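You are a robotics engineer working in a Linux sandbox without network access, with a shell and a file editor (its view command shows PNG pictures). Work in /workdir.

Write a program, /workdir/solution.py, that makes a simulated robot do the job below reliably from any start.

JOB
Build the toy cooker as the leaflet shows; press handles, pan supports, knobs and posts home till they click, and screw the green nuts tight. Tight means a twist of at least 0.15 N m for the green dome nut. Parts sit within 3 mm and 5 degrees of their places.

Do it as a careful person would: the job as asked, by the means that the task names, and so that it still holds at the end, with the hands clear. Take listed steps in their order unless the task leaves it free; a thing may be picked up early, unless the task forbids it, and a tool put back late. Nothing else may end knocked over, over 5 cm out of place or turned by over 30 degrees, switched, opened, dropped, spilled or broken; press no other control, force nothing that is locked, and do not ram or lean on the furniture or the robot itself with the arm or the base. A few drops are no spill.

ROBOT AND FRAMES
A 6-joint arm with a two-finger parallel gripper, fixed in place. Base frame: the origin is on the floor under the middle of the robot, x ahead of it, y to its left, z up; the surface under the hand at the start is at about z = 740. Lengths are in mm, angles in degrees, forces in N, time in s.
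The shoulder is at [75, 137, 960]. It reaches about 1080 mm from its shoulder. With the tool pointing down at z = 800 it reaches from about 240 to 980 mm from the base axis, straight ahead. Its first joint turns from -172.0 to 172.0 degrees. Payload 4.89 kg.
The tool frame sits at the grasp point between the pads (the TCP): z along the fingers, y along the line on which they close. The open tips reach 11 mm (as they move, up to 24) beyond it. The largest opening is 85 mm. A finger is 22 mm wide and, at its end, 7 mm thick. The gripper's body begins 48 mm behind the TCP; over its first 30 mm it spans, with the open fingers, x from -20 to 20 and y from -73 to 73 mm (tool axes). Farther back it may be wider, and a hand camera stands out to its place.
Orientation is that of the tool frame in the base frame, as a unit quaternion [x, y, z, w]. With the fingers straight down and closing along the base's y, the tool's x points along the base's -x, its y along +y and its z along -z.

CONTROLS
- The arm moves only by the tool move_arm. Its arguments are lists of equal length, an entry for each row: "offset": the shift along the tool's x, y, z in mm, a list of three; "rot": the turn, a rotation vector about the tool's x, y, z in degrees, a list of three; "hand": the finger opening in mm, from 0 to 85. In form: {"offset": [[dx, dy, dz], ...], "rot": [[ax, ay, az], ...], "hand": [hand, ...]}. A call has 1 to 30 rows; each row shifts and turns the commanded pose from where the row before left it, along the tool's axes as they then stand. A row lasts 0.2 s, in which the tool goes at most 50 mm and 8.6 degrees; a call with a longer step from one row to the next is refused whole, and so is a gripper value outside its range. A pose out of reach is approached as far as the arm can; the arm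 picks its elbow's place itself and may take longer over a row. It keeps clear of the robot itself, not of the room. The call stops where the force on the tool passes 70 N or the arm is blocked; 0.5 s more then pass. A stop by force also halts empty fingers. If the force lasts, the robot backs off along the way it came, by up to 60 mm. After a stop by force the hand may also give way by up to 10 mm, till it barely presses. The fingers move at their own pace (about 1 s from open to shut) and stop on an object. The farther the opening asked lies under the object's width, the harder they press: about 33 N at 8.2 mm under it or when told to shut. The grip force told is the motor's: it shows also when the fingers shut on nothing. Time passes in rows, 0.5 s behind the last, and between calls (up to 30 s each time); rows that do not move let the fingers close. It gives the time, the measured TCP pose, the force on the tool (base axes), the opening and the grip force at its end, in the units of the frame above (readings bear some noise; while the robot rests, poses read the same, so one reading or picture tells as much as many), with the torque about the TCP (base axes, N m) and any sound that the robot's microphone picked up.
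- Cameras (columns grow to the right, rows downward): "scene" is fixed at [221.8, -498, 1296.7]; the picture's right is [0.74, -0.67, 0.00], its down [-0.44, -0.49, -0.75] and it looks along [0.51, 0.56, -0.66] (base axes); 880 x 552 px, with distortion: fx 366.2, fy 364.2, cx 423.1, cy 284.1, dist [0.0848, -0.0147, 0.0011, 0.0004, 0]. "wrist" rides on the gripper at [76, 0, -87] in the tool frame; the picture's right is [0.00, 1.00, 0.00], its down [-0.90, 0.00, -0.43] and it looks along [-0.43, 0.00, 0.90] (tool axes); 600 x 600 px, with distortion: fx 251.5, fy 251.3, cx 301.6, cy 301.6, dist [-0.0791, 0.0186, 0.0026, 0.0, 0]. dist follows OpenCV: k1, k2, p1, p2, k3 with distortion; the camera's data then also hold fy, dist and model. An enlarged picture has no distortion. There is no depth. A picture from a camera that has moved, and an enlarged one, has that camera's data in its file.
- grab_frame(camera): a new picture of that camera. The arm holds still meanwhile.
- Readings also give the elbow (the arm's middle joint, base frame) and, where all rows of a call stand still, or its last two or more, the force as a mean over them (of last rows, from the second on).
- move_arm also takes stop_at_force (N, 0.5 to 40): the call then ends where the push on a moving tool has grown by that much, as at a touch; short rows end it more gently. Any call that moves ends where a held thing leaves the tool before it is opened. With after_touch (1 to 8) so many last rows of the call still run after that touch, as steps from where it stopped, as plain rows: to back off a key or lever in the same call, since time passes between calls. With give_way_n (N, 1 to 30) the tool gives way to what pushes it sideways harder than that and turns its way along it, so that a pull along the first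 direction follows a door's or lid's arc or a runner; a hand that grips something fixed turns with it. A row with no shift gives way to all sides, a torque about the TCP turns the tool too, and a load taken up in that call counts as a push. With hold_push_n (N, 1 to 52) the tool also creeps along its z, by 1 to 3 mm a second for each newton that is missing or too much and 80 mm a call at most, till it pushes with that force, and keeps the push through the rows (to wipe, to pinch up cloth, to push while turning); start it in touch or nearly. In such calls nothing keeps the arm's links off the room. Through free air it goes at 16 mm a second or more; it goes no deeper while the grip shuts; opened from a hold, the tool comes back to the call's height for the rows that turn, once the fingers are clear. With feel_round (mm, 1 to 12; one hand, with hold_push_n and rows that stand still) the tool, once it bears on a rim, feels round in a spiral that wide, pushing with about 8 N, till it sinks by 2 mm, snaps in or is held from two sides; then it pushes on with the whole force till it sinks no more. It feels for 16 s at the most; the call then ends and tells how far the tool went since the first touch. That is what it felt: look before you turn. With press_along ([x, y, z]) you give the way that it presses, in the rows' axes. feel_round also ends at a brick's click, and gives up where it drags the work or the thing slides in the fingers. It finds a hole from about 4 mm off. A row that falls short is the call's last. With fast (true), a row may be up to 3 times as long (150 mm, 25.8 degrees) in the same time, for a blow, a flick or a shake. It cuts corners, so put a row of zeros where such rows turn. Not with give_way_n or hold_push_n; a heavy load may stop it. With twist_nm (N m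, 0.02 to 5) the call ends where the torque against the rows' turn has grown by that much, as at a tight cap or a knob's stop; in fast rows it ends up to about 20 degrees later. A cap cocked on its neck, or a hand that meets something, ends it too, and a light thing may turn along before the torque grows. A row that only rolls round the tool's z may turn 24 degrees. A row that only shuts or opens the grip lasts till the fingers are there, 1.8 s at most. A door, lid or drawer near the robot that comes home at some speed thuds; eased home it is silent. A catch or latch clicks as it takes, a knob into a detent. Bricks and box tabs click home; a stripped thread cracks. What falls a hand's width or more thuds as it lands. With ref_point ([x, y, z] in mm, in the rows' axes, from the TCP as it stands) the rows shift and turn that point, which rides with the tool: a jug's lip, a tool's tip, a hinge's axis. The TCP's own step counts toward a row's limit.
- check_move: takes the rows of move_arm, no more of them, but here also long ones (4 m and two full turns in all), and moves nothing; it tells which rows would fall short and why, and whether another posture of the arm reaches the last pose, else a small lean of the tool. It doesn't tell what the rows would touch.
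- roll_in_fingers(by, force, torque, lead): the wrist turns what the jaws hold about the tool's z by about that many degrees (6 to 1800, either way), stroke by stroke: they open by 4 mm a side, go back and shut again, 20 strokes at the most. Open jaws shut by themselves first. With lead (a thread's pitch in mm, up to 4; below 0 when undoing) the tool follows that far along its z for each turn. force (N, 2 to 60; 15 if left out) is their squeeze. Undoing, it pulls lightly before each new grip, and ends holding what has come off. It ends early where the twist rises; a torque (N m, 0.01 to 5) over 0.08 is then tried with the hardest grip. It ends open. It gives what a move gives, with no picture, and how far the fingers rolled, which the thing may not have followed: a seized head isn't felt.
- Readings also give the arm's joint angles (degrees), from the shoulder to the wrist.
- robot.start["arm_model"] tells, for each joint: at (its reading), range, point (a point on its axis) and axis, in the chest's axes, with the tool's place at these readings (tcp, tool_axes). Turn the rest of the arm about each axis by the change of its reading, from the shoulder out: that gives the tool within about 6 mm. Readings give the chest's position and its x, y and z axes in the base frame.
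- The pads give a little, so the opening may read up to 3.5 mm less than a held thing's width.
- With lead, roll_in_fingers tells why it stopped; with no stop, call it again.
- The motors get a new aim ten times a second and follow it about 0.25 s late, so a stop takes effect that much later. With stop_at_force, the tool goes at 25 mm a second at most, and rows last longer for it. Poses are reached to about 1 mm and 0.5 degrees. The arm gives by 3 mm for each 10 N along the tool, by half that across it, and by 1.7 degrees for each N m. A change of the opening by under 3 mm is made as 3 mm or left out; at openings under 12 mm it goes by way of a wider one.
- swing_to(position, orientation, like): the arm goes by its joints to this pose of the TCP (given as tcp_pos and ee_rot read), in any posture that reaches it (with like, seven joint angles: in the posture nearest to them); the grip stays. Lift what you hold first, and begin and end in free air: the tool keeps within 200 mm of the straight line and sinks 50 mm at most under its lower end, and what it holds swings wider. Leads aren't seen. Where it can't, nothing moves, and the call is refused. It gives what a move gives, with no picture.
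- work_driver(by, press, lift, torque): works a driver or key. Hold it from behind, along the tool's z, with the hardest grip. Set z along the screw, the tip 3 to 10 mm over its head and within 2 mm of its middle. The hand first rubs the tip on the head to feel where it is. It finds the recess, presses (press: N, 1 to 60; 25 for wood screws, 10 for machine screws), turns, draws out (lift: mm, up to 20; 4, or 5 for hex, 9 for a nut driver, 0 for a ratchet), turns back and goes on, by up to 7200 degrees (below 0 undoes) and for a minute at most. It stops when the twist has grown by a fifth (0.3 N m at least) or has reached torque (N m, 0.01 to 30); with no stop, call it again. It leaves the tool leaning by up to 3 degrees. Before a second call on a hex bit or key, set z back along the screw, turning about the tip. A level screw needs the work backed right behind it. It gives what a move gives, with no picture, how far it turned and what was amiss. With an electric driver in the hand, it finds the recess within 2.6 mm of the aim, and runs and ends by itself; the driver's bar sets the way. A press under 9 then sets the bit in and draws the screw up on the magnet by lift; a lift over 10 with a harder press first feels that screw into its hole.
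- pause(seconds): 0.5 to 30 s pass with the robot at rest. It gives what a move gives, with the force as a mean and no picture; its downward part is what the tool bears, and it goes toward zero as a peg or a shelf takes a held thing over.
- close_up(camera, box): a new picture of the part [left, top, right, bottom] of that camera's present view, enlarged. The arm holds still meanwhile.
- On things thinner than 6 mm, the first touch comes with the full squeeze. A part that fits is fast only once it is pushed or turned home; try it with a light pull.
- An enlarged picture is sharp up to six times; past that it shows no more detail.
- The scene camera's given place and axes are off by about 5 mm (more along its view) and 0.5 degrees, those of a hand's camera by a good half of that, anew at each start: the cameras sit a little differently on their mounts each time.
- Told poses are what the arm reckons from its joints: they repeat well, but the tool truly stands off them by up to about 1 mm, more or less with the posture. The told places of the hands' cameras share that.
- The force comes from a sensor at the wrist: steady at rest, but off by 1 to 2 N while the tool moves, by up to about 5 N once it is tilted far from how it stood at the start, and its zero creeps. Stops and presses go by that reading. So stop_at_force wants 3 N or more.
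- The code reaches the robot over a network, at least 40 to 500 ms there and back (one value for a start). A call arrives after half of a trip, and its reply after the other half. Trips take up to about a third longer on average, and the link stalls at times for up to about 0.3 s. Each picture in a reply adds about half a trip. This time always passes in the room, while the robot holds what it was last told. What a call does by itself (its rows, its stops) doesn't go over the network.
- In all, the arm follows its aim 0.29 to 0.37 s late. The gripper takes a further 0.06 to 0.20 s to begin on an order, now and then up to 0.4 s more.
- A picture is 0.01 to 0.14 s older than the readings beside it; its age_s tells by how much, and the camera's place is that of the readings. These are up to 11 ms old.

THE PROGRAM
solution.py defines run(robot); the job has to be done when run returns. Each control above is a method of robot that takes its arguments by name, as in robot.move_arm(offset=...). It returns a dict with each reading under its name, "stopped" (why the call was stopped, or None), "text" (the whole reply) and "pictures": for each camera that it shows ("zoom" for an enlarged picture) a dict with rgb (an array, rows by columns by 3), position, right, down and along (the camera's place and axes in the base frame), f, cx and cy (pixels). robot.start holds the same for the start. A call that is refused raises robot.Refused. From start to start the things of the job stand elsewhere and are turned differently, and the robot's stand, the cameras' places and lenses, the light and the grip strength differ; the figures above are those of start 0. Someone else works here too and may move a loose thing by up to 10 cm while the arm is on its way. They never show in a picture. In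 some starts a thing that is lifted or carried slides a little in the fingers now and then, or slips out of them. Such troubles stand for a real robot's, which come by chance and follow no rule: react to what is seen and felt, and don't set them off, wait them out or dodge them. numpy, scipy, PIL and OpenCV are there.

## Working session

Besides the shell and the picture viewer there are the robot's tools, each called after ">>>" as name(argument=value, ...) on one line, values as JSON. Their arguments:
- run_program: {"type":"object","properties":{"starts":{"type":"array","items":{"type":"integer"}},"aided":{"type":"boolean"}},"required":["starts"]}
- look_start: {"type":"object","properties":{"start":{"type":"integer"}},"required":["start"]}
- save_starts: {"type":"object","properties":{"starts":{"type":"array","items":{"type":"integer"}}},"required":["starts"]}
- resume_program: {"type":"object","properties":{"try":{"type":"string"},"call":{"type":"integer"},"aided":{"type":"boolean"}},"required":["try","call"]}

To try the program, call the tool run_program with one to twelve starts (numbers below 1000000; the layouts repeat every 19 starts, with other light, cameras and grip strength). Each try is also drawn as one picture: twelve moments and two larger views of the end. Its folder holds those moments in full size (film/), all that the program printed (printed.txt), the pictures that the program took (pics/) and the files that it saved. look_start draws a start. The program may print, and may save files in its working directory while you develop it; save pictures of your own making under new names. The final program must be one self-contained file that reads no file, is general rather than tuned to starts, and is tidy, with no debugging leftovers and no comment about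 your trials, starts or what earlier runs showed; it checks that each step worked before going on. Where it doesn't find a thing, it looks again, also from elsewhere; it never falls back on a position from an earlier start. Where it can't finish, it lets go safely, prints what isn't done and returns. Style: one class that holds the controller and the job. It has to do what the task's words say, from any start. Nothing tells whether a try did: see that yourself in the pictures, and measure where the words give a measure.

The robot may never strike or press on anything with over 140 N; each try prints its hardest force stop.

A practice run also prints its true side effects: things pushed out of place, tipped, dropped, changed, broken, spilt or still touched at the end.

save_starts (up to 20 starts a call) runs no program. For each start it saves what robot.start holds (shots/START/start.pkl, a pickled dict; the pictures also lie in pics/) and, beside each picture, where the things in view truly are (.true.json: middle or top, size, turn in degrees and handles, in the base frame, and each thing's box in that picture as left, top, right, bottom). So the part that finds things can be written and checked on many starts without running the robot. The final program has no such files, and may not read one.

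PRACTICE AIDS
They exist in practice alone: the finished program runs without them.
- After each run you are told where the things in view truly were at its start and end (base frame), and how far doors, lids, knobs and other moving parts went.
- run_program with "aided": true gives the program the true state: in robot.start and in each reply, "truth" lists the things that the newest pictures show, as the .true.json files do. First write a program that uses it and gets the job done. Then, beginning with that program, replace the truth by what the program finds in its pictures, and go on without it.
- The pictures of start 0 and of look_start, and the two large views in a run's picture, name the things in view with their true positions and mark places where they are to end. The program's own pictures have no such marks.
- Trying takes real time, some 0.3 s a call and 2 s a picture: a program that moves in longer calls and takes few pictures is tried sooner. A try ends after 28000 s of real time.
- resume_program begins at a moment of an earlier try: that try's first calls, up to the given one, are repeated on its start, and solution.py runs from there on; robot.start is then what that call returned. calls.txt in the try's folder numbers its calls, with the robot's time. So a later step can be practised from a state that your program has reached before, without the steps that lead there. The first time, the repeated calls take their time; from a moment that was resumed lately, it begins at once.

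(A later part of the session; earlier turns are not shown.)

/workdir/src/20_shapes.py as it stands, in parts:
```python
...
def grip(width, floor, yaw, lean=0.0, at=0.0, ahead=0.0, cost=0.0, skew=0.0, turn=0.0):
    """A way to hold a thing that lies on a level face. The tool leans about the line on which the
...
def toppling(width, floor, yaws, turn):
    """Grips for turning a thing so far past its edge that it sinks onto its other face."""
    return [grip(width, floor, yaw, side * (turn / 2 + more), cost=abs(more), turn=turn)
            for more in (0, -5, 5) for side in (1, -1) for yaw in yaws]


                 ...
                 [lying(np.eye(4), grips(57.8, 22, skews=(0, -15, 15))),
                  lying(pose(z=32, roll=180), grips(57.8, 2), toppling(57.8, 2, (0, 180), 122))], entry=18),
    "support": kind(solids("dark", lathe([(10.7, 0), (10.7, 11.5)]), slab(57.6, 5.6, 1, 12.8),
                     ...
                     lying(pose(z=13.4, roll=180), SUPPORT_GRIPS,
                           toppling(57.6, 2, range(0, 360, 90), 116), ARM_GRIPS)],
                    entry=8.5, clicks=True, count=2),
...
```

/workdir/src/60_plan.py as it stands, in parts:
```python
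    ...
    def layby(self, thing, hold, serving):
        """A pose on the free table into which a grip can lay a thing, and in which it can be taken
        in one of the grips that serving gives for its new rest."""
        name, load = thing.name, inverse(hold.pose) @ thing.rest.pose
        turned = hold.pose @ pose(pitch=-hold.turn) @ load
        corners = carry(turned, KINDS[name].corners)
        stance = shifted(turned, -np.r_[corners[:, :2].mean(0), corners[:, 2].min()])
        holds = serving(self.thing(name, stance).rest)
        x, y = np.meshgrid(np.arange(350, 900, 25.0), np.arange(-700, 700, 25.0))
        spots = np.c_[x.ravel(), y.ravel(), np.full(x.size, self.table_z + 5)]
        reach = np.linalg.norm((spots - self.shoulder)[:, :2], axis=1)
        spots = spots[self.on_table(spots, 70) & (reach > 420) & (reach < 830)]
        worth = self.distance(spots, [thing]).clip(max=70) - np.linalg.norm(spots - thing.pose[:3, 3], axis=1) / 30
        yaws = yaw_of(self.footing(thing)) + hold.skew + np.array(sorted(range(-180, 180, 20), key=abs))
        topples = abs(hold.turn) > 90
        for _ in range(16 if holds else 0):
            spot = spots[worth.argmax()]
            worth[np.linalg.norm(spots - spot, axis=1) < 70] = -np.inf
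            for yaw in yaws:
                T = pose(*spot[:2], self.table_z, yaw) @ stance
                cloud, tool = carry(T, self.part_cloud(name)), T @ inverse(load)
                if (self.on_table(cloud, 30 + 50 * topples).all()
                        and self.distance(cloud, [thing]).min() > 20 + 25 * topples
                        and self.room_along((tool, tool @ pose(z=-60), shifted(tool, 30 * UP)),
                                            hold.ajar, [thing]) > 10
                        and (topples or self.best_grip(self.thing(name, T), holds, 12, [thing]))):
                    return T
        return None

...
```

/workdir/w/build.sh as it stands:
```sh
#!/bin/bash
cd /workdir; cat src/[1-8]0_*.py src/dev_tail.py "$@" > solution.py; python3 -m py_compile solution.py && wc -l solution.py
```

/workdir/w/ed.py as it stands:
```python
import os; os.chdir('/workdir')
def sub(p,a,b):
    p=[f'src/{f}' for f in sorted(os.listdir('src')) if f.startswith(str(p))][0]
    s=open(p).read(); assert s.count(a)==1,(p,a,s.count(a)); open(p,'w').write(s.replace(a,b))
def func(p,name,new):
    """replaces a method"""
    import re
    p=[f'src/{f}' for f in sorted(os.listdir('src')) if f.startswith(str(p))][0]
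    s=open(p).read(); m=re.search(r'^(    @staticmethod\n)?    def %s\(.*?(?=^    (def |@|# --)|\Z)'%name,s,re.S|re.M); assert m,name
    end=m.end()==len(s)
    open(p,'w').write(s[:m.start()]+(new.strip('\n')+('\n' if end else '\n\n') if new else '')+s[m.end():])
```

```bash
cd /workdir && sed -n '225,275p' src/20_shapes.py; sed -n 1,10p src/30_arm.py; cat src/70_hands.py src/80_job.py
```

```text
# The leaflet's steps: each part and its seat, from the middle of the body's top (x to the
# cooker's right, y to its back).
STEPS = (("sink", pose(-85, -35, -18)), ("spout", pose(-85, 25)),
         ("red handle", pose(-128, 25)), ("blue handle", pose(-42, 25)),
         ("ring", pose(33, 12)), ("ring", pose(108, 12)),
         ("support", pose(33, 12, 10)), ("support", pose(108, 12, 10)),
         ("knob", pose(33, -62)), ("knob", pose(108, -62)),
         ("post", pose(-132, 78)), ("post", pose(132, 78)),
         ("panel", pose(0, 78)), ("rail", pose(0, 78, 90)),
         ("nut", pose(-132, 78, 100)), ("nut", pose(132, 78, 100)))
FIXTURES = ("body", "leaflet", "block")
LOOSE = ("rail", "ring", "sink", "support", "spout", "knob", "red handle", "blue handle", "nut")
RACKED = (("post", pose(-90, -25, 20, yaw=90)), ("post", pose(0, -25, 20, yaw=90)),
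          ("panel", pose(0, 25, 4)))
NUDGES = ((0, 0), (-1.2, 0), (1.2, 0), (0, -1.1), (0, 1.1), (-2.3, 0), (2.3, 0))

# What a thing fills beyond the shape by which it is seen.
BULK = {
    "body": solids("white", slab(300, 190, -60, 0)) + PEGS,
    "leaflet": solids("white", np.r_[KINDS["leaflet"].corners, box(150, 150, -210, 210, 0, 0)]),
    "sink": solids("steel", slab(74, 52, 0, 5), *[slab(5, 58, 0, 32, x=x) for x in (-39.5, 39.5)],
                   *[slab(84, 4, 0, 32, y=y) for y in (-27, 27)]),
}


def bulk(name):
    return BULK.get(name) or [s for s in KINDS[name].shape if not s.mark]


# Colours are taken against the table's, as log red/green, log blue/green and log brightness.
# For each paint: which pixels bear it, and the changes of colour on entering it at an edge.
PAINTS = {
    "table": (lambda r, b, v: (abs(r) < 0.09) & (b < 0.09) & (b > -0.16), [(0, 0, 0)]),
    "white": (lambda r, b, v: (r + b > 0.17) & (abs(r - b) < 0.2) & (v > -0.15), [(0.8, 0.8, 1.2)]),
    "steel": (lambda r, b, v: (r + b > 0.14) & (abs(r - b) < 0.25) & (v > -0.6),
              [(3, 3, 0), (-1, 2, 0)]),
    "stud": (lambda r, b, v: (r + b > 0.14) & (abs(r - b) < 0.25), [(3, 3, 0), (-1, 2, 0)]),
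    "dark": (lambda r, b, v: (r + b > 0.12) & (abs(r - b) < 0.3) & (v < -0.3),
             [(0.7, 0.7, -1.2), (-1.2, 0, -0.2)]),
    "hole": (lambda r, b, v: v < -1.5, [(0, 0, -2.5)]),
    "any": (lambda r, b, v: np.isfinite(v), [(0, 0, -1)]),
    "wood": (lambda r, b, v: (r > 0.16) & (r < 0.55) & (b < -0.05) & (b > -0.6), [(2, -1.5, 0)]),
    "red": (lambda r, b, v: r > 0.6, [(1.2, 0, 0)]),
    "blue": (lambda r, b, v: (b > 0.3) & (r < -0.15), [(-0.9, 1.1, 0)]),
    "yellow": (lambda r, b, v: (b < -0.6) & (r > 0.08), [(0.4, -0.9, 0)]),
    "green": (lambda r, b, v: (r < -0.2) & (b < -0.17), [(-1.3, -1.3, 0)]),
}
CHANGES = np.array([(changes[0], changes[-1]) for _, changes in PAINTS.values()])


class Setback(Exception):
    """A step did not work as meant; it may work when tried again."""


class CookerBuilder:
    """The controller and the job."""

    def __init__(self, robot):

    # ---------------------------------------------------------------------------------- looking

    def look_at(self, thing):
        """Takes a thing's place anew from close by. If it is not there, it is given up for lost."""
        view = self.close_view(carry(thing.pose, self.part_cloud(thing.name)), 18)
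        shifts = np.r_[[0 * UP], lathe([(6, 0)], sides=6), lathe([(12, 0)], sides=2)]
        fit = max((self.fit([view], thing.name, shifted(thing.pose, shift), [4, 4, 0, 0, 0, 5],
                            (5, 2.5, 1.2, 0.8), [thing])
                   for shift in carry(pose(yaw=yaw_of(self.footing(thing))), shifts)),
                  key=lambda fit: fit.merit)
        self.debug("look", thing.name, untwist(inverse(self.footing(thing)) @ fit.pose @ inverse(thing.rest.pose)), "share %.2f" % fit.share, fit.worth, fit.points)
        self.record("look", [view], thing.name, thing.pose, fit.pose)
        if fit.share > 0.35 or fit.share > 0.25 and apart(fit.pose, thing.pose)[0] < 3:
            thing.pose = fit.pose
        elif not thing.examined:
            self.give_up(thing, "is not where it was")
        thing.examined = False

    def give_up(self, thing, why):
        self.things, self.lost = self.others(thing), thing
        raise Setback(f"the {thing.name} {why}")

    def load_view(self):
        return self.close_view(carry(self.tool() @ self.held.pose, self.part_cloud(self.held.name)), 14)

    def fit_load(self, view, starts, spread, reaches=(5, 2.5, 1.2, 0.7)):
        """The best fit of the load, as a pose in the hand, from starts that are moved between
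        the pads: level, down and swung."""
        held, tool = self.held, self.tool_in(view)
        lean = np.degrees(np.arctan2(-tool[2, 0], -tool[2, 2]))
        pads = tool @ pose(z=finger_tip(held.hold.width) - 6, pitch=lean)
        fit = max((self.fit([view], held.name, pads @ pose(x, 0, z, pitch=swing) @ inverse(pads) @ tool @ held.pose,
                            spread, reaches, axes=pads) for x, z, swing in starts), key=lambda fit: fit.merit)
        self.debug("load", held.name, untwist(inverse(pads) @ fit.pose @ inverse(tool @ held.pose) @ pads).round(1), round(fit.share, 2), fit.worth, fit.points)
        self.record("load", [view], held.name, tool @ held.pose, fit.pose)
        fit.pose = inverse(tool) @ fit.pose
        return fit

    def look_at_load(self):
        """Takes anew how the load lies in the fingers: about as it was or, if it clearly fits
        better so, slid or swung between the pads."""
        held, view = self.held, self.load_view()
        sway = [3, 3, 3] if held.name == "spout" else [0.7, 1.5, 1.5]
        swing = 4.0 if KINDS[held.name].span > 45 else 0.7
        fit = self.fit_load(view, [(0, 0, 0)], [1.5, 1, 1.5, *sway], (3, 1.5, 0.7))
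        slid = self.fit_load(view, [(0, z, 0) for z in (0, 5, 10, 15, -5, -10)]
                             + [(0, 3, 3 * swing), (0, 3, -3 * swing)],
                             [0 if held.name == "nut" else 3, 1, 4, sway[0], swing, sway[2]])
        if slid.merit > fit.merit + 0.3 * fit.points:
            fit = slid
        if fit.share > 0.25:
            held.pose = fit.pose

    def look_across(self):
        """Fits the load where its depth in the fingers is known."""
        return self.fit_load(self.load_view(), [(x, 0, 0) for x in (0, -5, 5)], [3, 1, 0, 0.7, 0, 1.5])

    def look_at_body(self):
        """Takes the body's place anew, as the hand's camera sees it from here; tells how much of
        its outline is where it should be."""
        body, view = self.find("body"), self.wide_view()
        fit = self.fit([view], "body", body.pose, [2, 2, 1, 0, 0, 0.7], (3, 1.5, 0.8), [body])
        self.debug("body", untwist(inverse(body.pose) @ fit.pose), "share %.2f" % fit.share)
        self.record("body", [view], "body", body.pose, fit.pose)
        if fit.share > 0.25:
            self.shift(body, fit.pose)
        return fit.share

    def follow_body(self):
        """Finds the body again from higher up, with the load in hand."""
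        body, start, views = self.find("body"), self.aim, []
        for yaw in (0, 70, -70):
            T = pose(*start[:3, 3], yaw=yaw) @ shifted(start, -start[:3, 3])
            T = self.raised(T, max(start[2, 3] + 40, body.pose[2, 3] + 150))
            if self.clearance(T, self.opening, load=True) > 10:
                self.travel(T)
                views.append(self.wide_view())
        if not self.locate(body, views or [self.wide_view()]):
            raise Setback("the body is not in sight")

    def sits(self, thing):
        """Whether pictures show a part in its seat. The panel has to be seen from the side."""
        what = KINDS[thing.name]
        views = (self.look_round(carry(thing.pose, what.middle), what.span) if thing.name == "panel"
                 else [self.close_view(carry(thing.pose, self.part_cloud(thing.name)), 10)])
        fit = self.fit(views, thing.name, thing.pose, [0.7, 0.7, 2, 2, 2, 2], (3, 1.5, 0.8), [thing])
        aside, height, angle = self.slip(thing, fit.pose)
        self.debug("sits", thing.name, np.array([aside, height, angle]), "share %.2f" % fit.share, fit.worth, fit.points)
        self.record("built", views, thing.name, thing.pose, fit.pose)
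        seen = fit.worth > -0.25 * fit.points if thing.name == "panel" else fit.share > 0.3
        return seen and aside < 2.5 and height < (2.5 if thing.name == "nut" else 4) and angle < 4

    # --------------------------------------------------------------------------------- handling

    def take(self, thing, hold):
        """Picks a thing up and lifts it clear, unless a close look shows that there is no room."""
        self.opening = hold.ajar
        self.travel(self.lookout(thing, self.footing(thing) @ hold.approach))
        self.look_at(thing)
        if self.room_to_take(thing, hold) < 0:
            return
        T = self.footing(thing) @ hold.approach
        back = self.lookout(thing, T)
        self.move(back, still=1)
        if self.move(T, stop_at_force=8):
            self.debug("stopped short", untwist(inverse(self.tool()) @ T))
            self.blocked.append(T)
            self.move(back)
            self.give_up(thing, "is in the fingers' way")
        self.trim(T, within=1.2)
        off = (inverse(self.tool()) @ T)[:3, 3] * [1, 0, 1]
        self.set_fingers(hold.width - 10)
        self.debug("grip", thing.name, "lean", hold.lean, "skew", hold.skew, "off", off, "width", self.now["grip_width"], "force", self.now["gripper_force"], self.now["wrist_force"])
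        if not self.grips(hold) or self.now["grip_width"] > hold.width + 4:
            self.set_fingers(hold.ajar)
            self.move(back)
            self.give_up(thing, "did not come between the fingers as meant")
        self.things = self.others(thing)
        self.held = SimpleNamespace(name=thing.name, hold=hold, origin=thing,
                                    pose=pose(*off) @ inverse(hold.pose) @ thing.rest.pose)
        self.move(shifted(self.aim, 30 * UP), stop_at_force=25)

    def let_go(self, thing):
        """Opens the fingers on the load, which from now on is this thing."""
        held, self.held = self.held, None
        self.things.append(thing)
        self.set_fingers(held.hold.ajar)
        self.aim = self.tool()

    def leave(self, thing):
        """Draws the open hand back from a thing, then up."""
        back = self.aim @ pose(z=-40)
        up = self.raised(back, max(back[2, 3], self.lookout(thing, self.aim)[2, 3]))
        self.send(self.line(self.aim, back, 15) + self.line(back, up, 25), still=3)

    def over(self, T, height):
        """The tool's pose that holds the load so high over the pose T."""
        return shifted(T, height * UP) @ inverse(self.held.pose)

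    def height(self, T):
        return (self.tool() @ self.held.pose)[2, 3] - T[2, 3]

    def push(self, force, rows, **options):
        """Presses straight down."""
        down = -self.aim[2, :3]
        return self.send([], still=rows, hold_push_n=force, press_along=down.round(4).tolist(), **options)

    def lay_down(self, T, host=None):
        """Lays the load down at the pose T."""
        self.travel(self.over(T, 25))
        self.look_at_load()
        if host:
            self.lower(self.over(T, 18))
            self.trim(self.over(T, 18))
        else:
            self.move(self.over(T, self.height(T)))
        self.move(shifted(self.aim, -(self.height(T) + 4) * UP), step=3, stop_at_force=4)
        self.debug("laid", self.height(T), self.now["stopped"], self.now["wrist_force"])
        thing = self.thing(self.held.name, T, host)
        self.let_go(thing)
        self.leave(thing)
        if self.footing(thing)[2, 2] < 0.9:
            self.things = self.others(thing)
            self.examine(thing.name, T)

    def hover(self, seat):
        """Brings the load over its seat and looks at both; gives the pose that it is to take."""
        held = self.held
        for tries in range(3):
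            place, _ = self.best_seat(held.name, seat, held.pose, held.hold.ajar)
            if place is None:
                raise Setback(f"no room at the seat of the {held.name}")
            self.travel(self.over(self.find("body").pose @ place, KINDS[held.name].entry + 24))
            self.look_at_load()
            if self.look_at_body() > (0.25 if tries else 0.5):
                return self.find("body").pose @ place
            self.follow_body()
        raise Setback("the body is not where it was")

    def gauge(self, T):
        """Sets the load down on the studs or posts, a little beside its way in. That presses it
        level and tells its depth in the fingers, which pictures leave open. Gives the fit of a
        picture that is taken afterwards."""
        held, entry = self.held, KINDS[self.held.name].entry
        beside = max((shifted(T, side * self.aim[:3, 1]) for side in (-7, 7)),
                     key=lambda S: self.clearance(self.over(S, entry), held.hold.ajar))
        self.move(self.over(beside, max(self.height(T), entry + 12)))
        if not self.move(self.over(beside, entry - 14), step=4, stop_at_force=5):
            self.move(self.over(beside, entry + 24), step=10)
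            raise Setback(f"the {held.name} met nothing beside its seat")
        self.push(6, 4)
        self.status("gauged", T)
        off = inverse(T) @ self.tool() @ held.pose
        held.pose = inverse(self.tool()) @ T @ pose(*off[:2, 3], entry, yaw_of(off))
        self.move(shifted(self.aim, 12 * UP), step=6)
        fit = self.look_across()
        if fit.share > 0.3:
            held.pose = fit.pose
        return fit

    def enter_small(self, T):
        """Lowers a small part into its seat, feeling round if it bears on the rim. A nut only
        goes as far as the start of its thread."""
        nut, entry = self.held.name == "nut", KINDS[self.held.name].entry
        inside = 7.0 if nut else 4.5
        if nut:
            self.gauge(T)
        self.lower(self.over(T, entry + 4))
        self.trim(self.over(T, entry + 4))
        self.status("above", T)
        self.move(shifted(self.aim, -(entry + 7) * UP), step=3, stop_at_force=4)
        self.status("down", T)
        if self.height(T) > inside:
            self.push(8, 5)
            self.status("pushed", T)
        if inside < self.height(T) < entry + 6:
            if self.push(10, 3, feel_round=3.5) and nut:
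                inside = entry
            self.status("felt", T)
        return self.height(T) < inside

    def enter_long(self, T):
        """Lowers a long part into its seat. It swings in the fingers if an end catches, so it is
        looked at when just inside, and else lifted and tried a little to the side."""
        entry = KINDS[self.held.name].entry
        for nudge in NUDGES:
            before = self.gauge(T)
            above = shifted(T, T[:3, :2] @ nudge)
            self.lower(self.over(above, entry + 3))
            self.trim(self.over(above, entry + 3), lever=130)
            self.status("above", T)
            self.move(shifted(self.aim, -9 * UP), step=1.5, stop_at_force=4)
            self.status("down", T)
            after = self.look_across()
            level = after.share >= 0.5 * before.share and apart(after.pose, before.pose)[0] < 2.5
            if self.height(T) < entry - 4 and (level or before.share < 0.3):
                self.move(shifted(self.aim, -(self.height(T) + 3) * UP), step=4, stop_at_force=6)
                self.status("further", T)
                if self.height(T) < 3:
                    return True
            self.move(shifted(self.aim, (entry + 24 - self.height(T)) * UP), step=10)
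            self.look_at_load()
        return False

    def put(self, seat):
        """Brings the load to its seat, sets it in and looks whether it sits."""
        name, what = self.held.name, KINDS[self.held.name]
        T = self.hover(seat)
        clicks = self.clicks
        if not (self.enter_long(T) if what.span > 200 else self.enter_small(T)):
            self.move(shifted(self.aim, (what.entry + 24 - self.height(T)) * UP), step=10)
            raise Setback(f"the {name} did not go into its seat")
        self.push(14 if what.clicks else 4 if name == "nut" else 8, 5)
        self.status("pressed", T)
        self.push(2, 4)
        thing = self.thing(name, T, self.find("body"), seat)
        self.let_go(thing)
        if name != "nut":
            self.leave(thing)
            thing.clicked = self.clicks > clicks
            if not self.sits(thing):
                self.give_up(thing, "does not sit as it should")
        return thing

    def press_home(self, thing):
        """Presses on a part's top with the shut fingers till it clicks."""
        top = carry(thing.pose, KINDS[thing.name].corners)[:, 2].max()
        poses = [pose(*thing.pose[:2, 3], top + finger_tip(0), yaw_of(self.aim) + 180 + yaw) @ DOWN
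                 for yaw in sorted(range(-180, 180, 30), key=abs)]
        T = max(poses, key=lambda T: min(self.clearance(T, 0, [thing], close=True), 10))
        self.set_fingers(0)
        self.travel(shifted(T, 14 * UP))
        self.move(shifted(T, -3 * UP), step=3, stop_at_force=6)
        clicks = self.clicks
        for force in (20, 35, 50):
            if self.clicks == clicks:
                self.push(force, 5)
                self.debug("top press", force, self.tool()[2, 3] - T[2, 3], self.now["wrist_force"], self.clicks - clicks)
        self.push(2, 4)
        height = self.tool()[2, 3] - T[2, 3]
        self.move(shifted(self.aim, 40 * UP))
        if self.clicks == clicks and abs(height) > 2:
            self.give_up(thing, "did not click home")

    def screw(self, nut):
        """Screws a nut down on its stud till it is tight."""
        body, hold = self.find("body"), grip(2 * DOME[0][0], 6.5, 0)
        self.opening = hold.ajar
        home = nut.examined and self.slip(nut, body.pose @ nut.seat)[1] < 2
        if apart(self.aim, nut.pose)[0] > 45:
            place, _ = self.best_seat("nut", nut.seat, inverse(hold.pose), hold.ajar)
            if place is None:
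                raise Setback("no room at the nut")
            self.travel(shifted(body.pose @ place @ hold.pose, 50 * UP))
            if self.look_at_body() < 0.25:
                raise Setback("the body is not where it was")
        nut.pose = body.pose @ nut.seat
        T = pose(*nut.pose[:3, 3], yaw_of(self.aim) + 180) @ hold.pose
        for _ in range(6):
            self.lower(T)
            self.trim(T, within=0.7)
            self.call("roll_in_fingers", by=1800, force=20, torque=0.25, lead=1.0)
            self.aim = self.tool()
            self.debug("rolled", {k: v for k, v in self.now.items() if k in ("stopped", "tcp_pos", "grip_width")}, self.now["text"].split("fingers rolled")[-1][:22].split())
            if self.now["stopped"]:
                break
        tight = "torque asked" in (self.now["stopped"] or "")
        self.leave(nut)
        if not (tight and (home or self.sits(nut))):
            self.give_up(nut, "is not screwed home")

    # -------------------------------------------------------------------------------------- job

    def fetch(self, name, seat):
        """Gets a part into the hand, in a grip that serves for its seat."""
        for _ in range(7):
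            loose = [t for t in self.things[::-1] if t.name == name and t.seat is None]
            if not loose:
                raise Setback(f"the {name} is not in sight")
            plan = next(filter(None, (self.plan(thing, seat) for thing in loose)), None)
            if plan is None:
                break
            self.take(plan.thing, plan.hold)
            if self.held and plan.layby is None:
                return
            if self.held:
                self.lay_down(plan.layby)
        raise Setback(f"no way to take the {name} to its seat")

    def do_step(self, name, seat):
        """Gets a part fast in its seat, from wherever things stand."""
        if not self.surveyed:
            self.survey()
        if self.unsure and not self.held:
            self.take_stock()
        thing = next((t for t in self.things if t.seat is seat), None)
        if thing is None:
            if not self.held:
                self.fetch(name, seat)
            thing = self.put(seat)
        if name == "nut":
            self.screw(thing)
        elif KINDS[name].clicks and not thing.clicked:
            self.press_home(thing)

    def recover(self, keep):
        """Gets the hand free after a setback. A load is kept, or put back where it was taken."""
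        self.aim, self.unsure = self.tool(), True
        if self.held and not keep:
            self.lay_down(self.held.origin.pose, self.held.origin.host)
        if not self.held:
            self.set_fingers(max(self.opening, 24))
            self.move(self.raised(self.aim, max(self.aim[2, 3], self.table_z + 200)), step=20)

    def persist(self, name, seat, tries=8):
        """Keeps at a step through setbacks; tells whether it got done."""
        for left in reversed(range(tries)):
            try:
                self.do_step(name, seat)
                return True
            except (Setback, self.robot.Refused) as trouble:
                print(f"Setback at the {name}: {trouble}")
                self.debug("SETBACK", trouble)
                self.checkpoint()
            with contextlib.suppress(Setback, self.robot.Refused):
                self.recover(keep=left and (left % 2 or name in ("post", "panel")))
        return False

    def withdraw(self):
        """Sets down whatever is still in the hand, and takes the hand clear."""
        with contextlib.suppress(Setback, self.robot.Refused):
            if self.held:
                self.move(shifted(self.aim, (self.table_z - self.aim[2, 3]) * UP), stop_at_force=4)
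                thing = self.thing(self.held.name, self.tool() @ self.held.pose)
                self.let_go(thing)
                self.leave(thing)
            self.travel(pose(540, -30, self.table_z + 330) @ DOWN)

    def build(self):
        for step, (name, seat) in enumerate(STEPS):
            self.debug("=====", step, name)
            if not self.persist(name, seat):
                print("Not done:", ", ".join(part for part, _ in STEPS[step:]))
                break
            self.checkpoint()
        self.withdraw()
```

```bash
cd /workdir && cat w/t_rescue.py w/t_flip.py w/t_plan.py src/dev_tail.py src/dev_drop.py src/dev_run.py
```

```text
__name__='x'; exec(open('w/rec.py').read())
b=make(0)
CASES=sys.argv[1:] or '017_start10:238 017_start10:463 017_start3:252 017_start3:281 017_start3:508 017_start7:153 017_start7:379 017_start9:488 017_start5:56 017_start5:405'.split()
for a in CASES:
    run,call=a.split(':')
    r=[r for r in records(run) if str(r['call'])==call and r['tag']=='examine'][-1]
    unpack(b,r['state']); t=b.thing(r['name'],r['after']); b.things.append(t); name=t.name
    base=b.footing(t)
    if base[2,2]>.99 and abs(base[2,3]-b.table_z)<3: t.pose=pose(*base[:2,3],b.table_z,yaw_of(base))@t.rest.pose
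    seat=b.slots(name)[0][1]; out=[]; t0=time.time()
    for k in range(6):
        p=b.plan(t,seat)
        if p is None:
            out.append(f'NONE({max(b.room_to_take(t,h) for h in cramped([*t.rest.holds,*t.rest.spares])):.1f})'); break
        h=p.hold; out.append(f'[w{h.width} l{h.lean} t{h.turn} c{h.cost:.0f} r{b.room_to_take(t,h):.0f}]'); b.things=b.others(t)
        if p.layby is None: out.append('seat'); break
        t=b.thing(name,p.layby); b.things.append(t)
        if abs(h.turn)>90: t.pose=pose(*t.pose[:2,3],b.table_z)@t.rest.pose
    print(a,name,*out,round(time.time()-t0),'s',flush=True)
exec(open('w/h.py').read())
for name,w,turn in (('support',57.6,112),('support',21.4,112),('sink',57.8,122)):
    rest=KINDS[name].rests[1]
    for lean in (-50,-46,-42,54,58,62,66):
        h=grip(w,2 if w>30 else 7,0 if w>30 else 45,lean,turn=turn); pts=CookerBuilder.cloud(hand_shape(h.ajar)[2:])
        load=inverse(h.pose)@rest.pose; turned=h.pose@pose(pitch=-h.turn)@load
        c=carry(turned,KINDS[name].corners); st=shifted(turned,-np.r_[c[:,:2].mean(0),c[:,2].min()]); tool=st@inverse(load)
        print(name,w,lean,'pick',carry(h.pose,pts)[:,2].min().round(1),'put',carry(tool,pts)[:,2].min().round(1),'tool z',tool[:3,2],'up',st[:3,2])
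exec(open('w/h.py').read())
L=pickle.load(open('w/layouts.pkl','rb'))
for s in (map(int,sys.argv[1:]) if sys.argv[1:] else range(19)):
    b=make(s); old_state(b,L[s]); out=[]; t0=time.time(); body=b.find('body')
    for name,seat in STEPS:
        for k in range(4):
            loose=[t for t in b.things[::-1] if t.name==name and t.seat is None]
            p=next(filter(None,(b.plan(t,seat) for t in loose)),None)
            if p is None:
                t=loose[0]; out.append(f'{name}:NONE({max(b.room_to_take(t,h) for h in t.rest.holds):.0f})'); b.things=b.others(t); break
            t,h=p.thing,p.hold; r=b.room_to_take(t,h); b.things=b.others(t)
            if p.layby is None:
                place,rs=b.best_seat(name,seat,inverse(h.pose)@t.rest.pose,h.ajar)
                if h.cost or r<6 or k or rs<4: out.append(f'{name}:l{h.lean} c{h.cost:g} r{r:.0f}/{rs:.0f};')
                break
            out.append(f'{name}:STAGE l{h.lean} s{h.skew} r{r:.0f};'); b.things.append(b.thing(name,p.layby))
        b.things.append(b.thing(name,body.pose@seat,body,seat))
    print(s,round(time.time()-t0),' '.join(out),flush=True)


import pickle, time, base64, zlib
np.set_printoptions(precision=2, suppress=True, linewidth=200)
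LOG = open('log.txt', 'w')
def _debug(self, *a):
    print('[%d %.0f]' % (self.robot.n, self.now.get('time', 0)), *a, file=LOG, flush=True)
class Counted:
    def __init__(s, robot, n=0):
        s._r = robot; s.n = n; s.start = robot.start; s.Refused = robot.Refused; s.truth = {}
        s.note(robot.start)
    def note(s, r):
        for t in r.get('truth', []) or []: s.truth[(t['name'], tuple(t['centre']))] = t
    def __getattr__(s, name):
        f = getattr(s._r, name)
        def g(**k):
            s.n += 1
            r = f(**k); s.note(r)
            print('--', s.n, name, {a: (b if a not in ('offset', 'rot', 'hand') else (len(b) if a != 'hand' else b[-1]) if a != 'offset' else np.sum(b, 0).round(1).tolist()) for a, b in k.items()}, '\n', r['text'], file=TXT, flush=True)
            return r
        return g
TXT = open('replies.txt', 'w')
CookerBuilder.debug = _debug
def _status(self, word, T):
    self.debug(word, "off", untwist(inverse(T) @ self.tool() @ self.held.pose), "F", self.now["wrist_force"], "M", self.now["wrist_torque"],
               "w", self.now["grip_width"], "clicks", self.clicks, (self.now["stopped"] or "")[:30])
CookerBuilder.status = _status
def pack(b):
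    def one(t):
        return t and dict(name=t.name, pose=t.pose, rest=[r is t.rest for r in KINDS[t.name].rests].index(True), host=t.host and t.host.name,
                    seat=None if t.seat is None else [s is t.seat for _, s in STEPS].index(True), clicked=t.clicked, examined=t.examined)
    d = {k: v for k, v in b.__dict__.items() if k not in ('robot', 'now', 'clouds', 'lens', 'things', 'lost', 'held', 'mounts', 'rng')}
    d.update(things=[one(t) for t in b.things], lost=one(b.lost), mounts=[b.mount] * 20,
             held=b.held and dict(b.held.__dict__, origin=one(b.held.origin)))
    return d
def unpack(b, d):
    b.blocked = []; b.__dict__.update(d); b.things = []
    def one(t):
        return t and SimpleNamespace(**dict(t, rest=KINDS[t['name']].rests[t['rest']], host=t['host'] and b.find(t['host']), seat=None if t['seat'] is None else STEPS[t['seat']][1]))
    for t in d['things']: b.things.append(one(t))
    b.lost = one(d['lost']); b.held = d['held'] and SimpleNamespace(**dict(d['held'], origin=one(d['held']['origin'])))
def checkpoint(b):
    pickle.dump(pack(b), open('state_%d.pkl' % b.robot.n, 'wb'))
CookerBuilder.checkpoint = checkpoint
REC = open('rec.pkl', 'wb')
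def _record(self, tag, views, name, before, after):
    pickle.dump(dict(tag=tag, call=self.robot.n, name=name, before=before, after=after, state=pack(self),
                     views=[dict(told=v.told, K=v.K, opening=v.opening) for v in views]), REC); REC.flush()
CookerBuilder.record = _record
# practice runner: lets each part go once during a carry
import random
_send = CookerBuilder.send
def send(self, path, still=2, **options):
    path = list(path)
    if self.held and getattr(self, 'drop', None) and len(path) > 6 and still == 3:
        self.drop = None
        k = self.rng.randint(2, len(path) - 1)
        if k > 4: _send(self, path[:k - 3], still=0); path = path[k - 3:]; k = 3
        batch = path[:k] + path[k - 1:k] * 2
        rows = np.array([untwist(inverse(a) @ b) for a, b in zip([self.aim] + batch, batch)])
        self.robot.move_arm(offset=rows[:, :3].tolist(), rot=rows[:, 3:].tolist(), hand=[min(85., self.held.hold.width + 12.)] * len(rows))
        self.aim = batch[-1]
        self.debug("DROPPED", self.held.name, (self.aim @ self.held.pose)[:3, 3])
        _send(self, [], still=6)
        held = self.held; self.held = None; self.set_fingers(85)
        self.lost = self.thing(held.name, self.aim @ held.pose); raise Setback("dropped")
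    return _send(self, path, still, **options)
CookerBuilder.send = send
def run(robot):
    b = CookerBuilder(Counted(robot))
    b.rng = random.Random(int(np.asarray(robot.start["pictures"]["wrist"]["rgb"], float).sum()))
    failed = []
    for step, (name, seat) in enumerate(STEPS):
        b.debug("=====", step, name)
        b.drop = b.rng.random() < DROP.get(name, 0.6)
        if not b.persist(name, seat, tries=4):
            print("NOT DONE", step, name); b.debug("NOT DONE"); failed.append(name)
            if b.held: b.withdraw()
            if name in ("post", "panel", "rail"): break
        b.checkpoint()
    b.withdraw()
    print('end at', b.now['time'], 'cpu', round(time.process_time()))
DROP = {"panel": 0, "post": 0.4, "rail": 0.8, "sink": 0.8, "spout": 0.8}
def run(robot):
    b = CookerBuilder(Counted(robot))
    b.build()
    print('end at', b.now['time'], 'cpu', round(time.process_time()))
```

```bash
cd /workdir && python3 - <<'E'
exec(open('/workdir/w/ed.py').read())
sub(20,'''    return [grip(width, floor, yaw, side * (turn / 2 + more), cost=abs(more), turn=turn)
            for more in (0, -5, 5) for side in (1, -1) for yaw in yaws]''','''    return [grip(width, floor, yaw, lean, turn=turn) for lean in (-48, 61) for yaw in yaws]''')
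sub(20,'toppling(57.8, 2, (0, 180), 122)','toppling(57.8, 2, (0, 180), 119)')
sub(20,'toppling(57.6, 2, range(0, 360, 90), 116)','toppling(57.6, 2, range(0, 360, 90), 112)')
sub(60,'''                                            hold.ajar, [thing]) > 10
''','''                                            hold.ajar, [thing]) > (4 if topples else 10)
''')
E
w/build.sh src/dev_run.py; cat w/h.py; python3 w/t_flip.py; python3 w/t_rescue.py
```

```text
1827 solution.py
import sys,glob,json,pickle,time
from PIL import Image
for f in ('10_head','20_shapes'): exec(compile(open(f'src/{f}.py').read(),f,'exec'))
_src=''.join(open(f).read() for f in sorted(glob.glob('src/[3-8]0_*.py'))); open('/tmp/cls.py','w').write(_src); exec(compile(_src,'/tmp/cls.py','exec'))
_t=open('src/dev_tail.py').read(); exec(_t[_t.index('def pack'):_t.index('def checkpoint')])
np.set_printoptions(precision=2, suppress=True, linewidth=170)
def loadpic(f):
    j=json.load(open(f[:-3]+'json')); j['rgb']=np.array(Image.open(f).convert('RGB')); return j
def make(s):
    st=pickle.load(open(f'shots/{s%19}/start.pkl','rb'))
    return CookerBuilder(SimpleNamespace(start=st))
def asview(b,f,w=85.2):
    j=loadpic(f); T=b.told_camera(j)@inverse(b.mount)
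    b.now=dict(tcp_pos=T[:3,3],ee_rot=Rotation.from_matrix(T[:3,:3]).as_quat(),grip_width=w)
    return b.view_of(j)
CookerBuilder.debug=lambda s,*a: print(*a)
CookerBuilder.record=lambda s,*a: None
NM={'toy cooker body':'body','toy sink':'sink','toy spout':'spout','toy hob ring':'ring','tiled back panel':'panel','blue top rail':'rail','red tap handle':'red handle','blue tap handle':'blue handle','toy pan support':'support','toy cooker knob':'knob','grooved post':'post','green dome nut':'nut'}
def draw(b,v,things=None):
    im=np.clip(v.rgb,0,255).astype(np.uint8).copy()
    for t in (things or b.things):
        for s in KINDS[t.name].shape:
            c=carry(t.pose,s.corners)
            if (carry(inverse(b.camera(v)),c)[:,2]<5).any(): continue
            h=cv2.convexHull(np.round(b.project(v,c)*8).astype(np.int32)); cv2.polylines(im,[h],True,(255,0,255),1,cv2.LINE_AA,3)
    return im
def old_state(b,d):
    """loads a state of the first source version"""
    b.__dict__.update({k:v for k,v in d.items() if k not in('things','held')}); b.things=[]; b.held=None
    for t in d['things']:
        x=b.thing(t.name,t.pose); b.things.append(x)
        if getattr(t,'built',False):
            x.host=b.find('body'); x.seat=min((s for n,s in STEPS if n==t.name),key=lambda s:apart(x.host.pose@s,t.pose)[0])
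    for x in b.things:
        if x.name in('post','panel') and x.seat is None: x.host=b.find('block')
def sheet(ims,cols,out='w/a.png'):
    while len(ims)%cols: ims.append(ims[0]*0)
    Image.fromarray(np.vstack([np.hstack(ims[i:i+cols]) for i in range(0,len(ims),cols)])).save(out)
IDX={}
def picfile(run,told,K):
    if run not in IDX: IDX[run]=[(f[:-4]+'png',json.load(open(f))) for f in glob.glob(f'runs/{run}/pics/*.json') if 'scene' not in f]
    return min(IDX[run],key=lambda x:np.abs(np.array(x[1]['position'])-told[:3,3]).sum()+abs(x[1]['f']-K[0,0]))[0]
def overlay(b,v,name,T,size=400,col=(255,0,255),ignore=(),load=True):
    im=np.clip(v.rgb*(150/np.percentile(v.rgb,90)),0,255).astype(np.uint8); k=size/600; im=cv2.resize(im,(size,size),interpolation=cv2.INTER_AREA if k<1 else cv2.INTER_CUBIC)
    P,uv,n,c=b.outline(v,KINDS[name].shape,T,b.cover(v,load=load),ignore)
    for p in uv: cv2.circle(im,tuple(np.round(((p+.5)*k-.5)*8).astype(int)),4,col,-1,cv2.LINE_AA,3)
    return im
support 57.6 -50 pick 3.4 put 14.2 tool z [-0.88  0.   -0.47] up [-0.93 -0.    0.37]
support 57.6 -46 pick 12.3 put 6.3 tool z [-0.91  0.   -0.41] up [-0.93 -0.    0.37]
support 57.6 -42 pick 21.2 put -1.5 tool z [-0.94 -0.   -0.34] up [-0.93 -0.    0.37]
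support 57.6 54 pick 22.3 put -6.6 tool z [ 0.85  0.   -0.53] up [ 0.93 -0.    0.37]
support 57.6 58 pick 14.2 put 2.3 tool z [ 0.81 -0.   -0.59] up [ 0.93 -0.    0.37]
support 57.6 62 pick 6.1 put 11.3 tool z [ 0.77  0.   -0.64] up [ 0.93 -0.    0.37]
support 57.6 66 pick -2.0 put 20.3 tool z [ 0.72  0.   -0.69] up [ 0.93 -0.    0.37]
support 21.4 -50 pick 11.1 put 8.3 tool z [-0.62 -0.62 -0.47] up [-0.66 -0.66  0.37]
support 21.4 -46 pick 20.3 put 0.2 tool z [-0.65 -0.65 -0.41] up [-0.66 -0.66  0.37]
support 21.4 -42 pick 29.4 put -7.9 tool z [-0.66 -0.66 -0.34] up [-0.66 -0.66  0.37]
support 21.4 54 pick 27.6 put -12.1 tool z [ 0.6   0.6  -0.53] up [0.66 0.66 0.37]
support 21.4 58 pick 21.5 put -3.0 tool z [ 0.57  0.57 -0.59] up [0.66 0.66 0.37]
support 21.4 62 pick 13.1 put 6.2 tool z [ 0.54  0.54 -0.64] up [0.66 0.66 0.37]
support 21.4 66 pick 4.7 put 15.4 tool z [ 0.51  0.51 -0.69] up [0.66 0.66 0.37]
sink 57.8 -50 pick 3.3 put 9.3 tool z [-0.95  0.   -0.31] up [-0.85 -0.    0.53]
sink 57.8 -46 pick 12.3 put 1.7 tool z [-0.97  0.   -0.24] up [-0.85 -0.    0.53]
sink 57.8 -42 pick 21.2 put -5.6 tool z [-0.98 -0.   -0.17] up [-0.85 -0.    0.53]
sink 57.8 54 pick 22.3 put -15.0 tool z [ 0.93  0.   -0.37] up [ 0.85 -0.    0.53]
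sink 57.8 58 pick 14.2 put -4.7 tool z [ 0.9  -0.   -0.44] up [ 0.85 -0.    0.53]
sink 57.8 62 pick 6.1 put 4.0 tool z [ 0.87  0.   -0.5 ] up [ 0.85 -0.    0.53]
sink 57.8 66 pick -2.0 put 12.8 tool z [ 0.83  0.   -0.56] up [ 0.85 -0.    0.53]
017_start10:238 blue handle NONE(2.6) 2 s
017_start10:463 support [w5.6 l12 t0.0 c11 r5] [w30 l0 t0.0 c0 r32] seat 4 s
017_start3:252 red handle [w24 l12 t0.0 c2 r4] [w24 l45 t90 c0 r22] [w24 l0 t0.0 c0 r43] seat 2 s
017_start3:281 red handle [w24 l-12 t-0.0 c6 r3] [w24 l45 t90 c0 r20] [w24 l0 t0.0 c0 r43] seat 1 s
017_start3:508 support [w5.6 l28 t0.0 c8 r24] [w30 l0 t0.0 c0 r51] seat 2 s
017_start7:153 red handle [w24 l34 t0.0 c12 r6] [w24 l45 t90 c0 r15] [w24 l0 t0.0 c0 r30] seat 2 s
017_start7:379 support NONE(30.7) 19 s
017_start9:488 knob [w29.6 l28 t0.0 c8 r4] [w29.6 l45 t90 c0 r35] [w29.6 l-36 t-90 c2 r38] [w29.6 l0 t0.0 c0 r58] seat 7 s
017_start5:56 sink NONE(26.0) 2 s
017_start5:405 support [w57.6 l-48 t-112 c0 r8] [w30 l0 t0.0 c0 r49] seat 0 s
```

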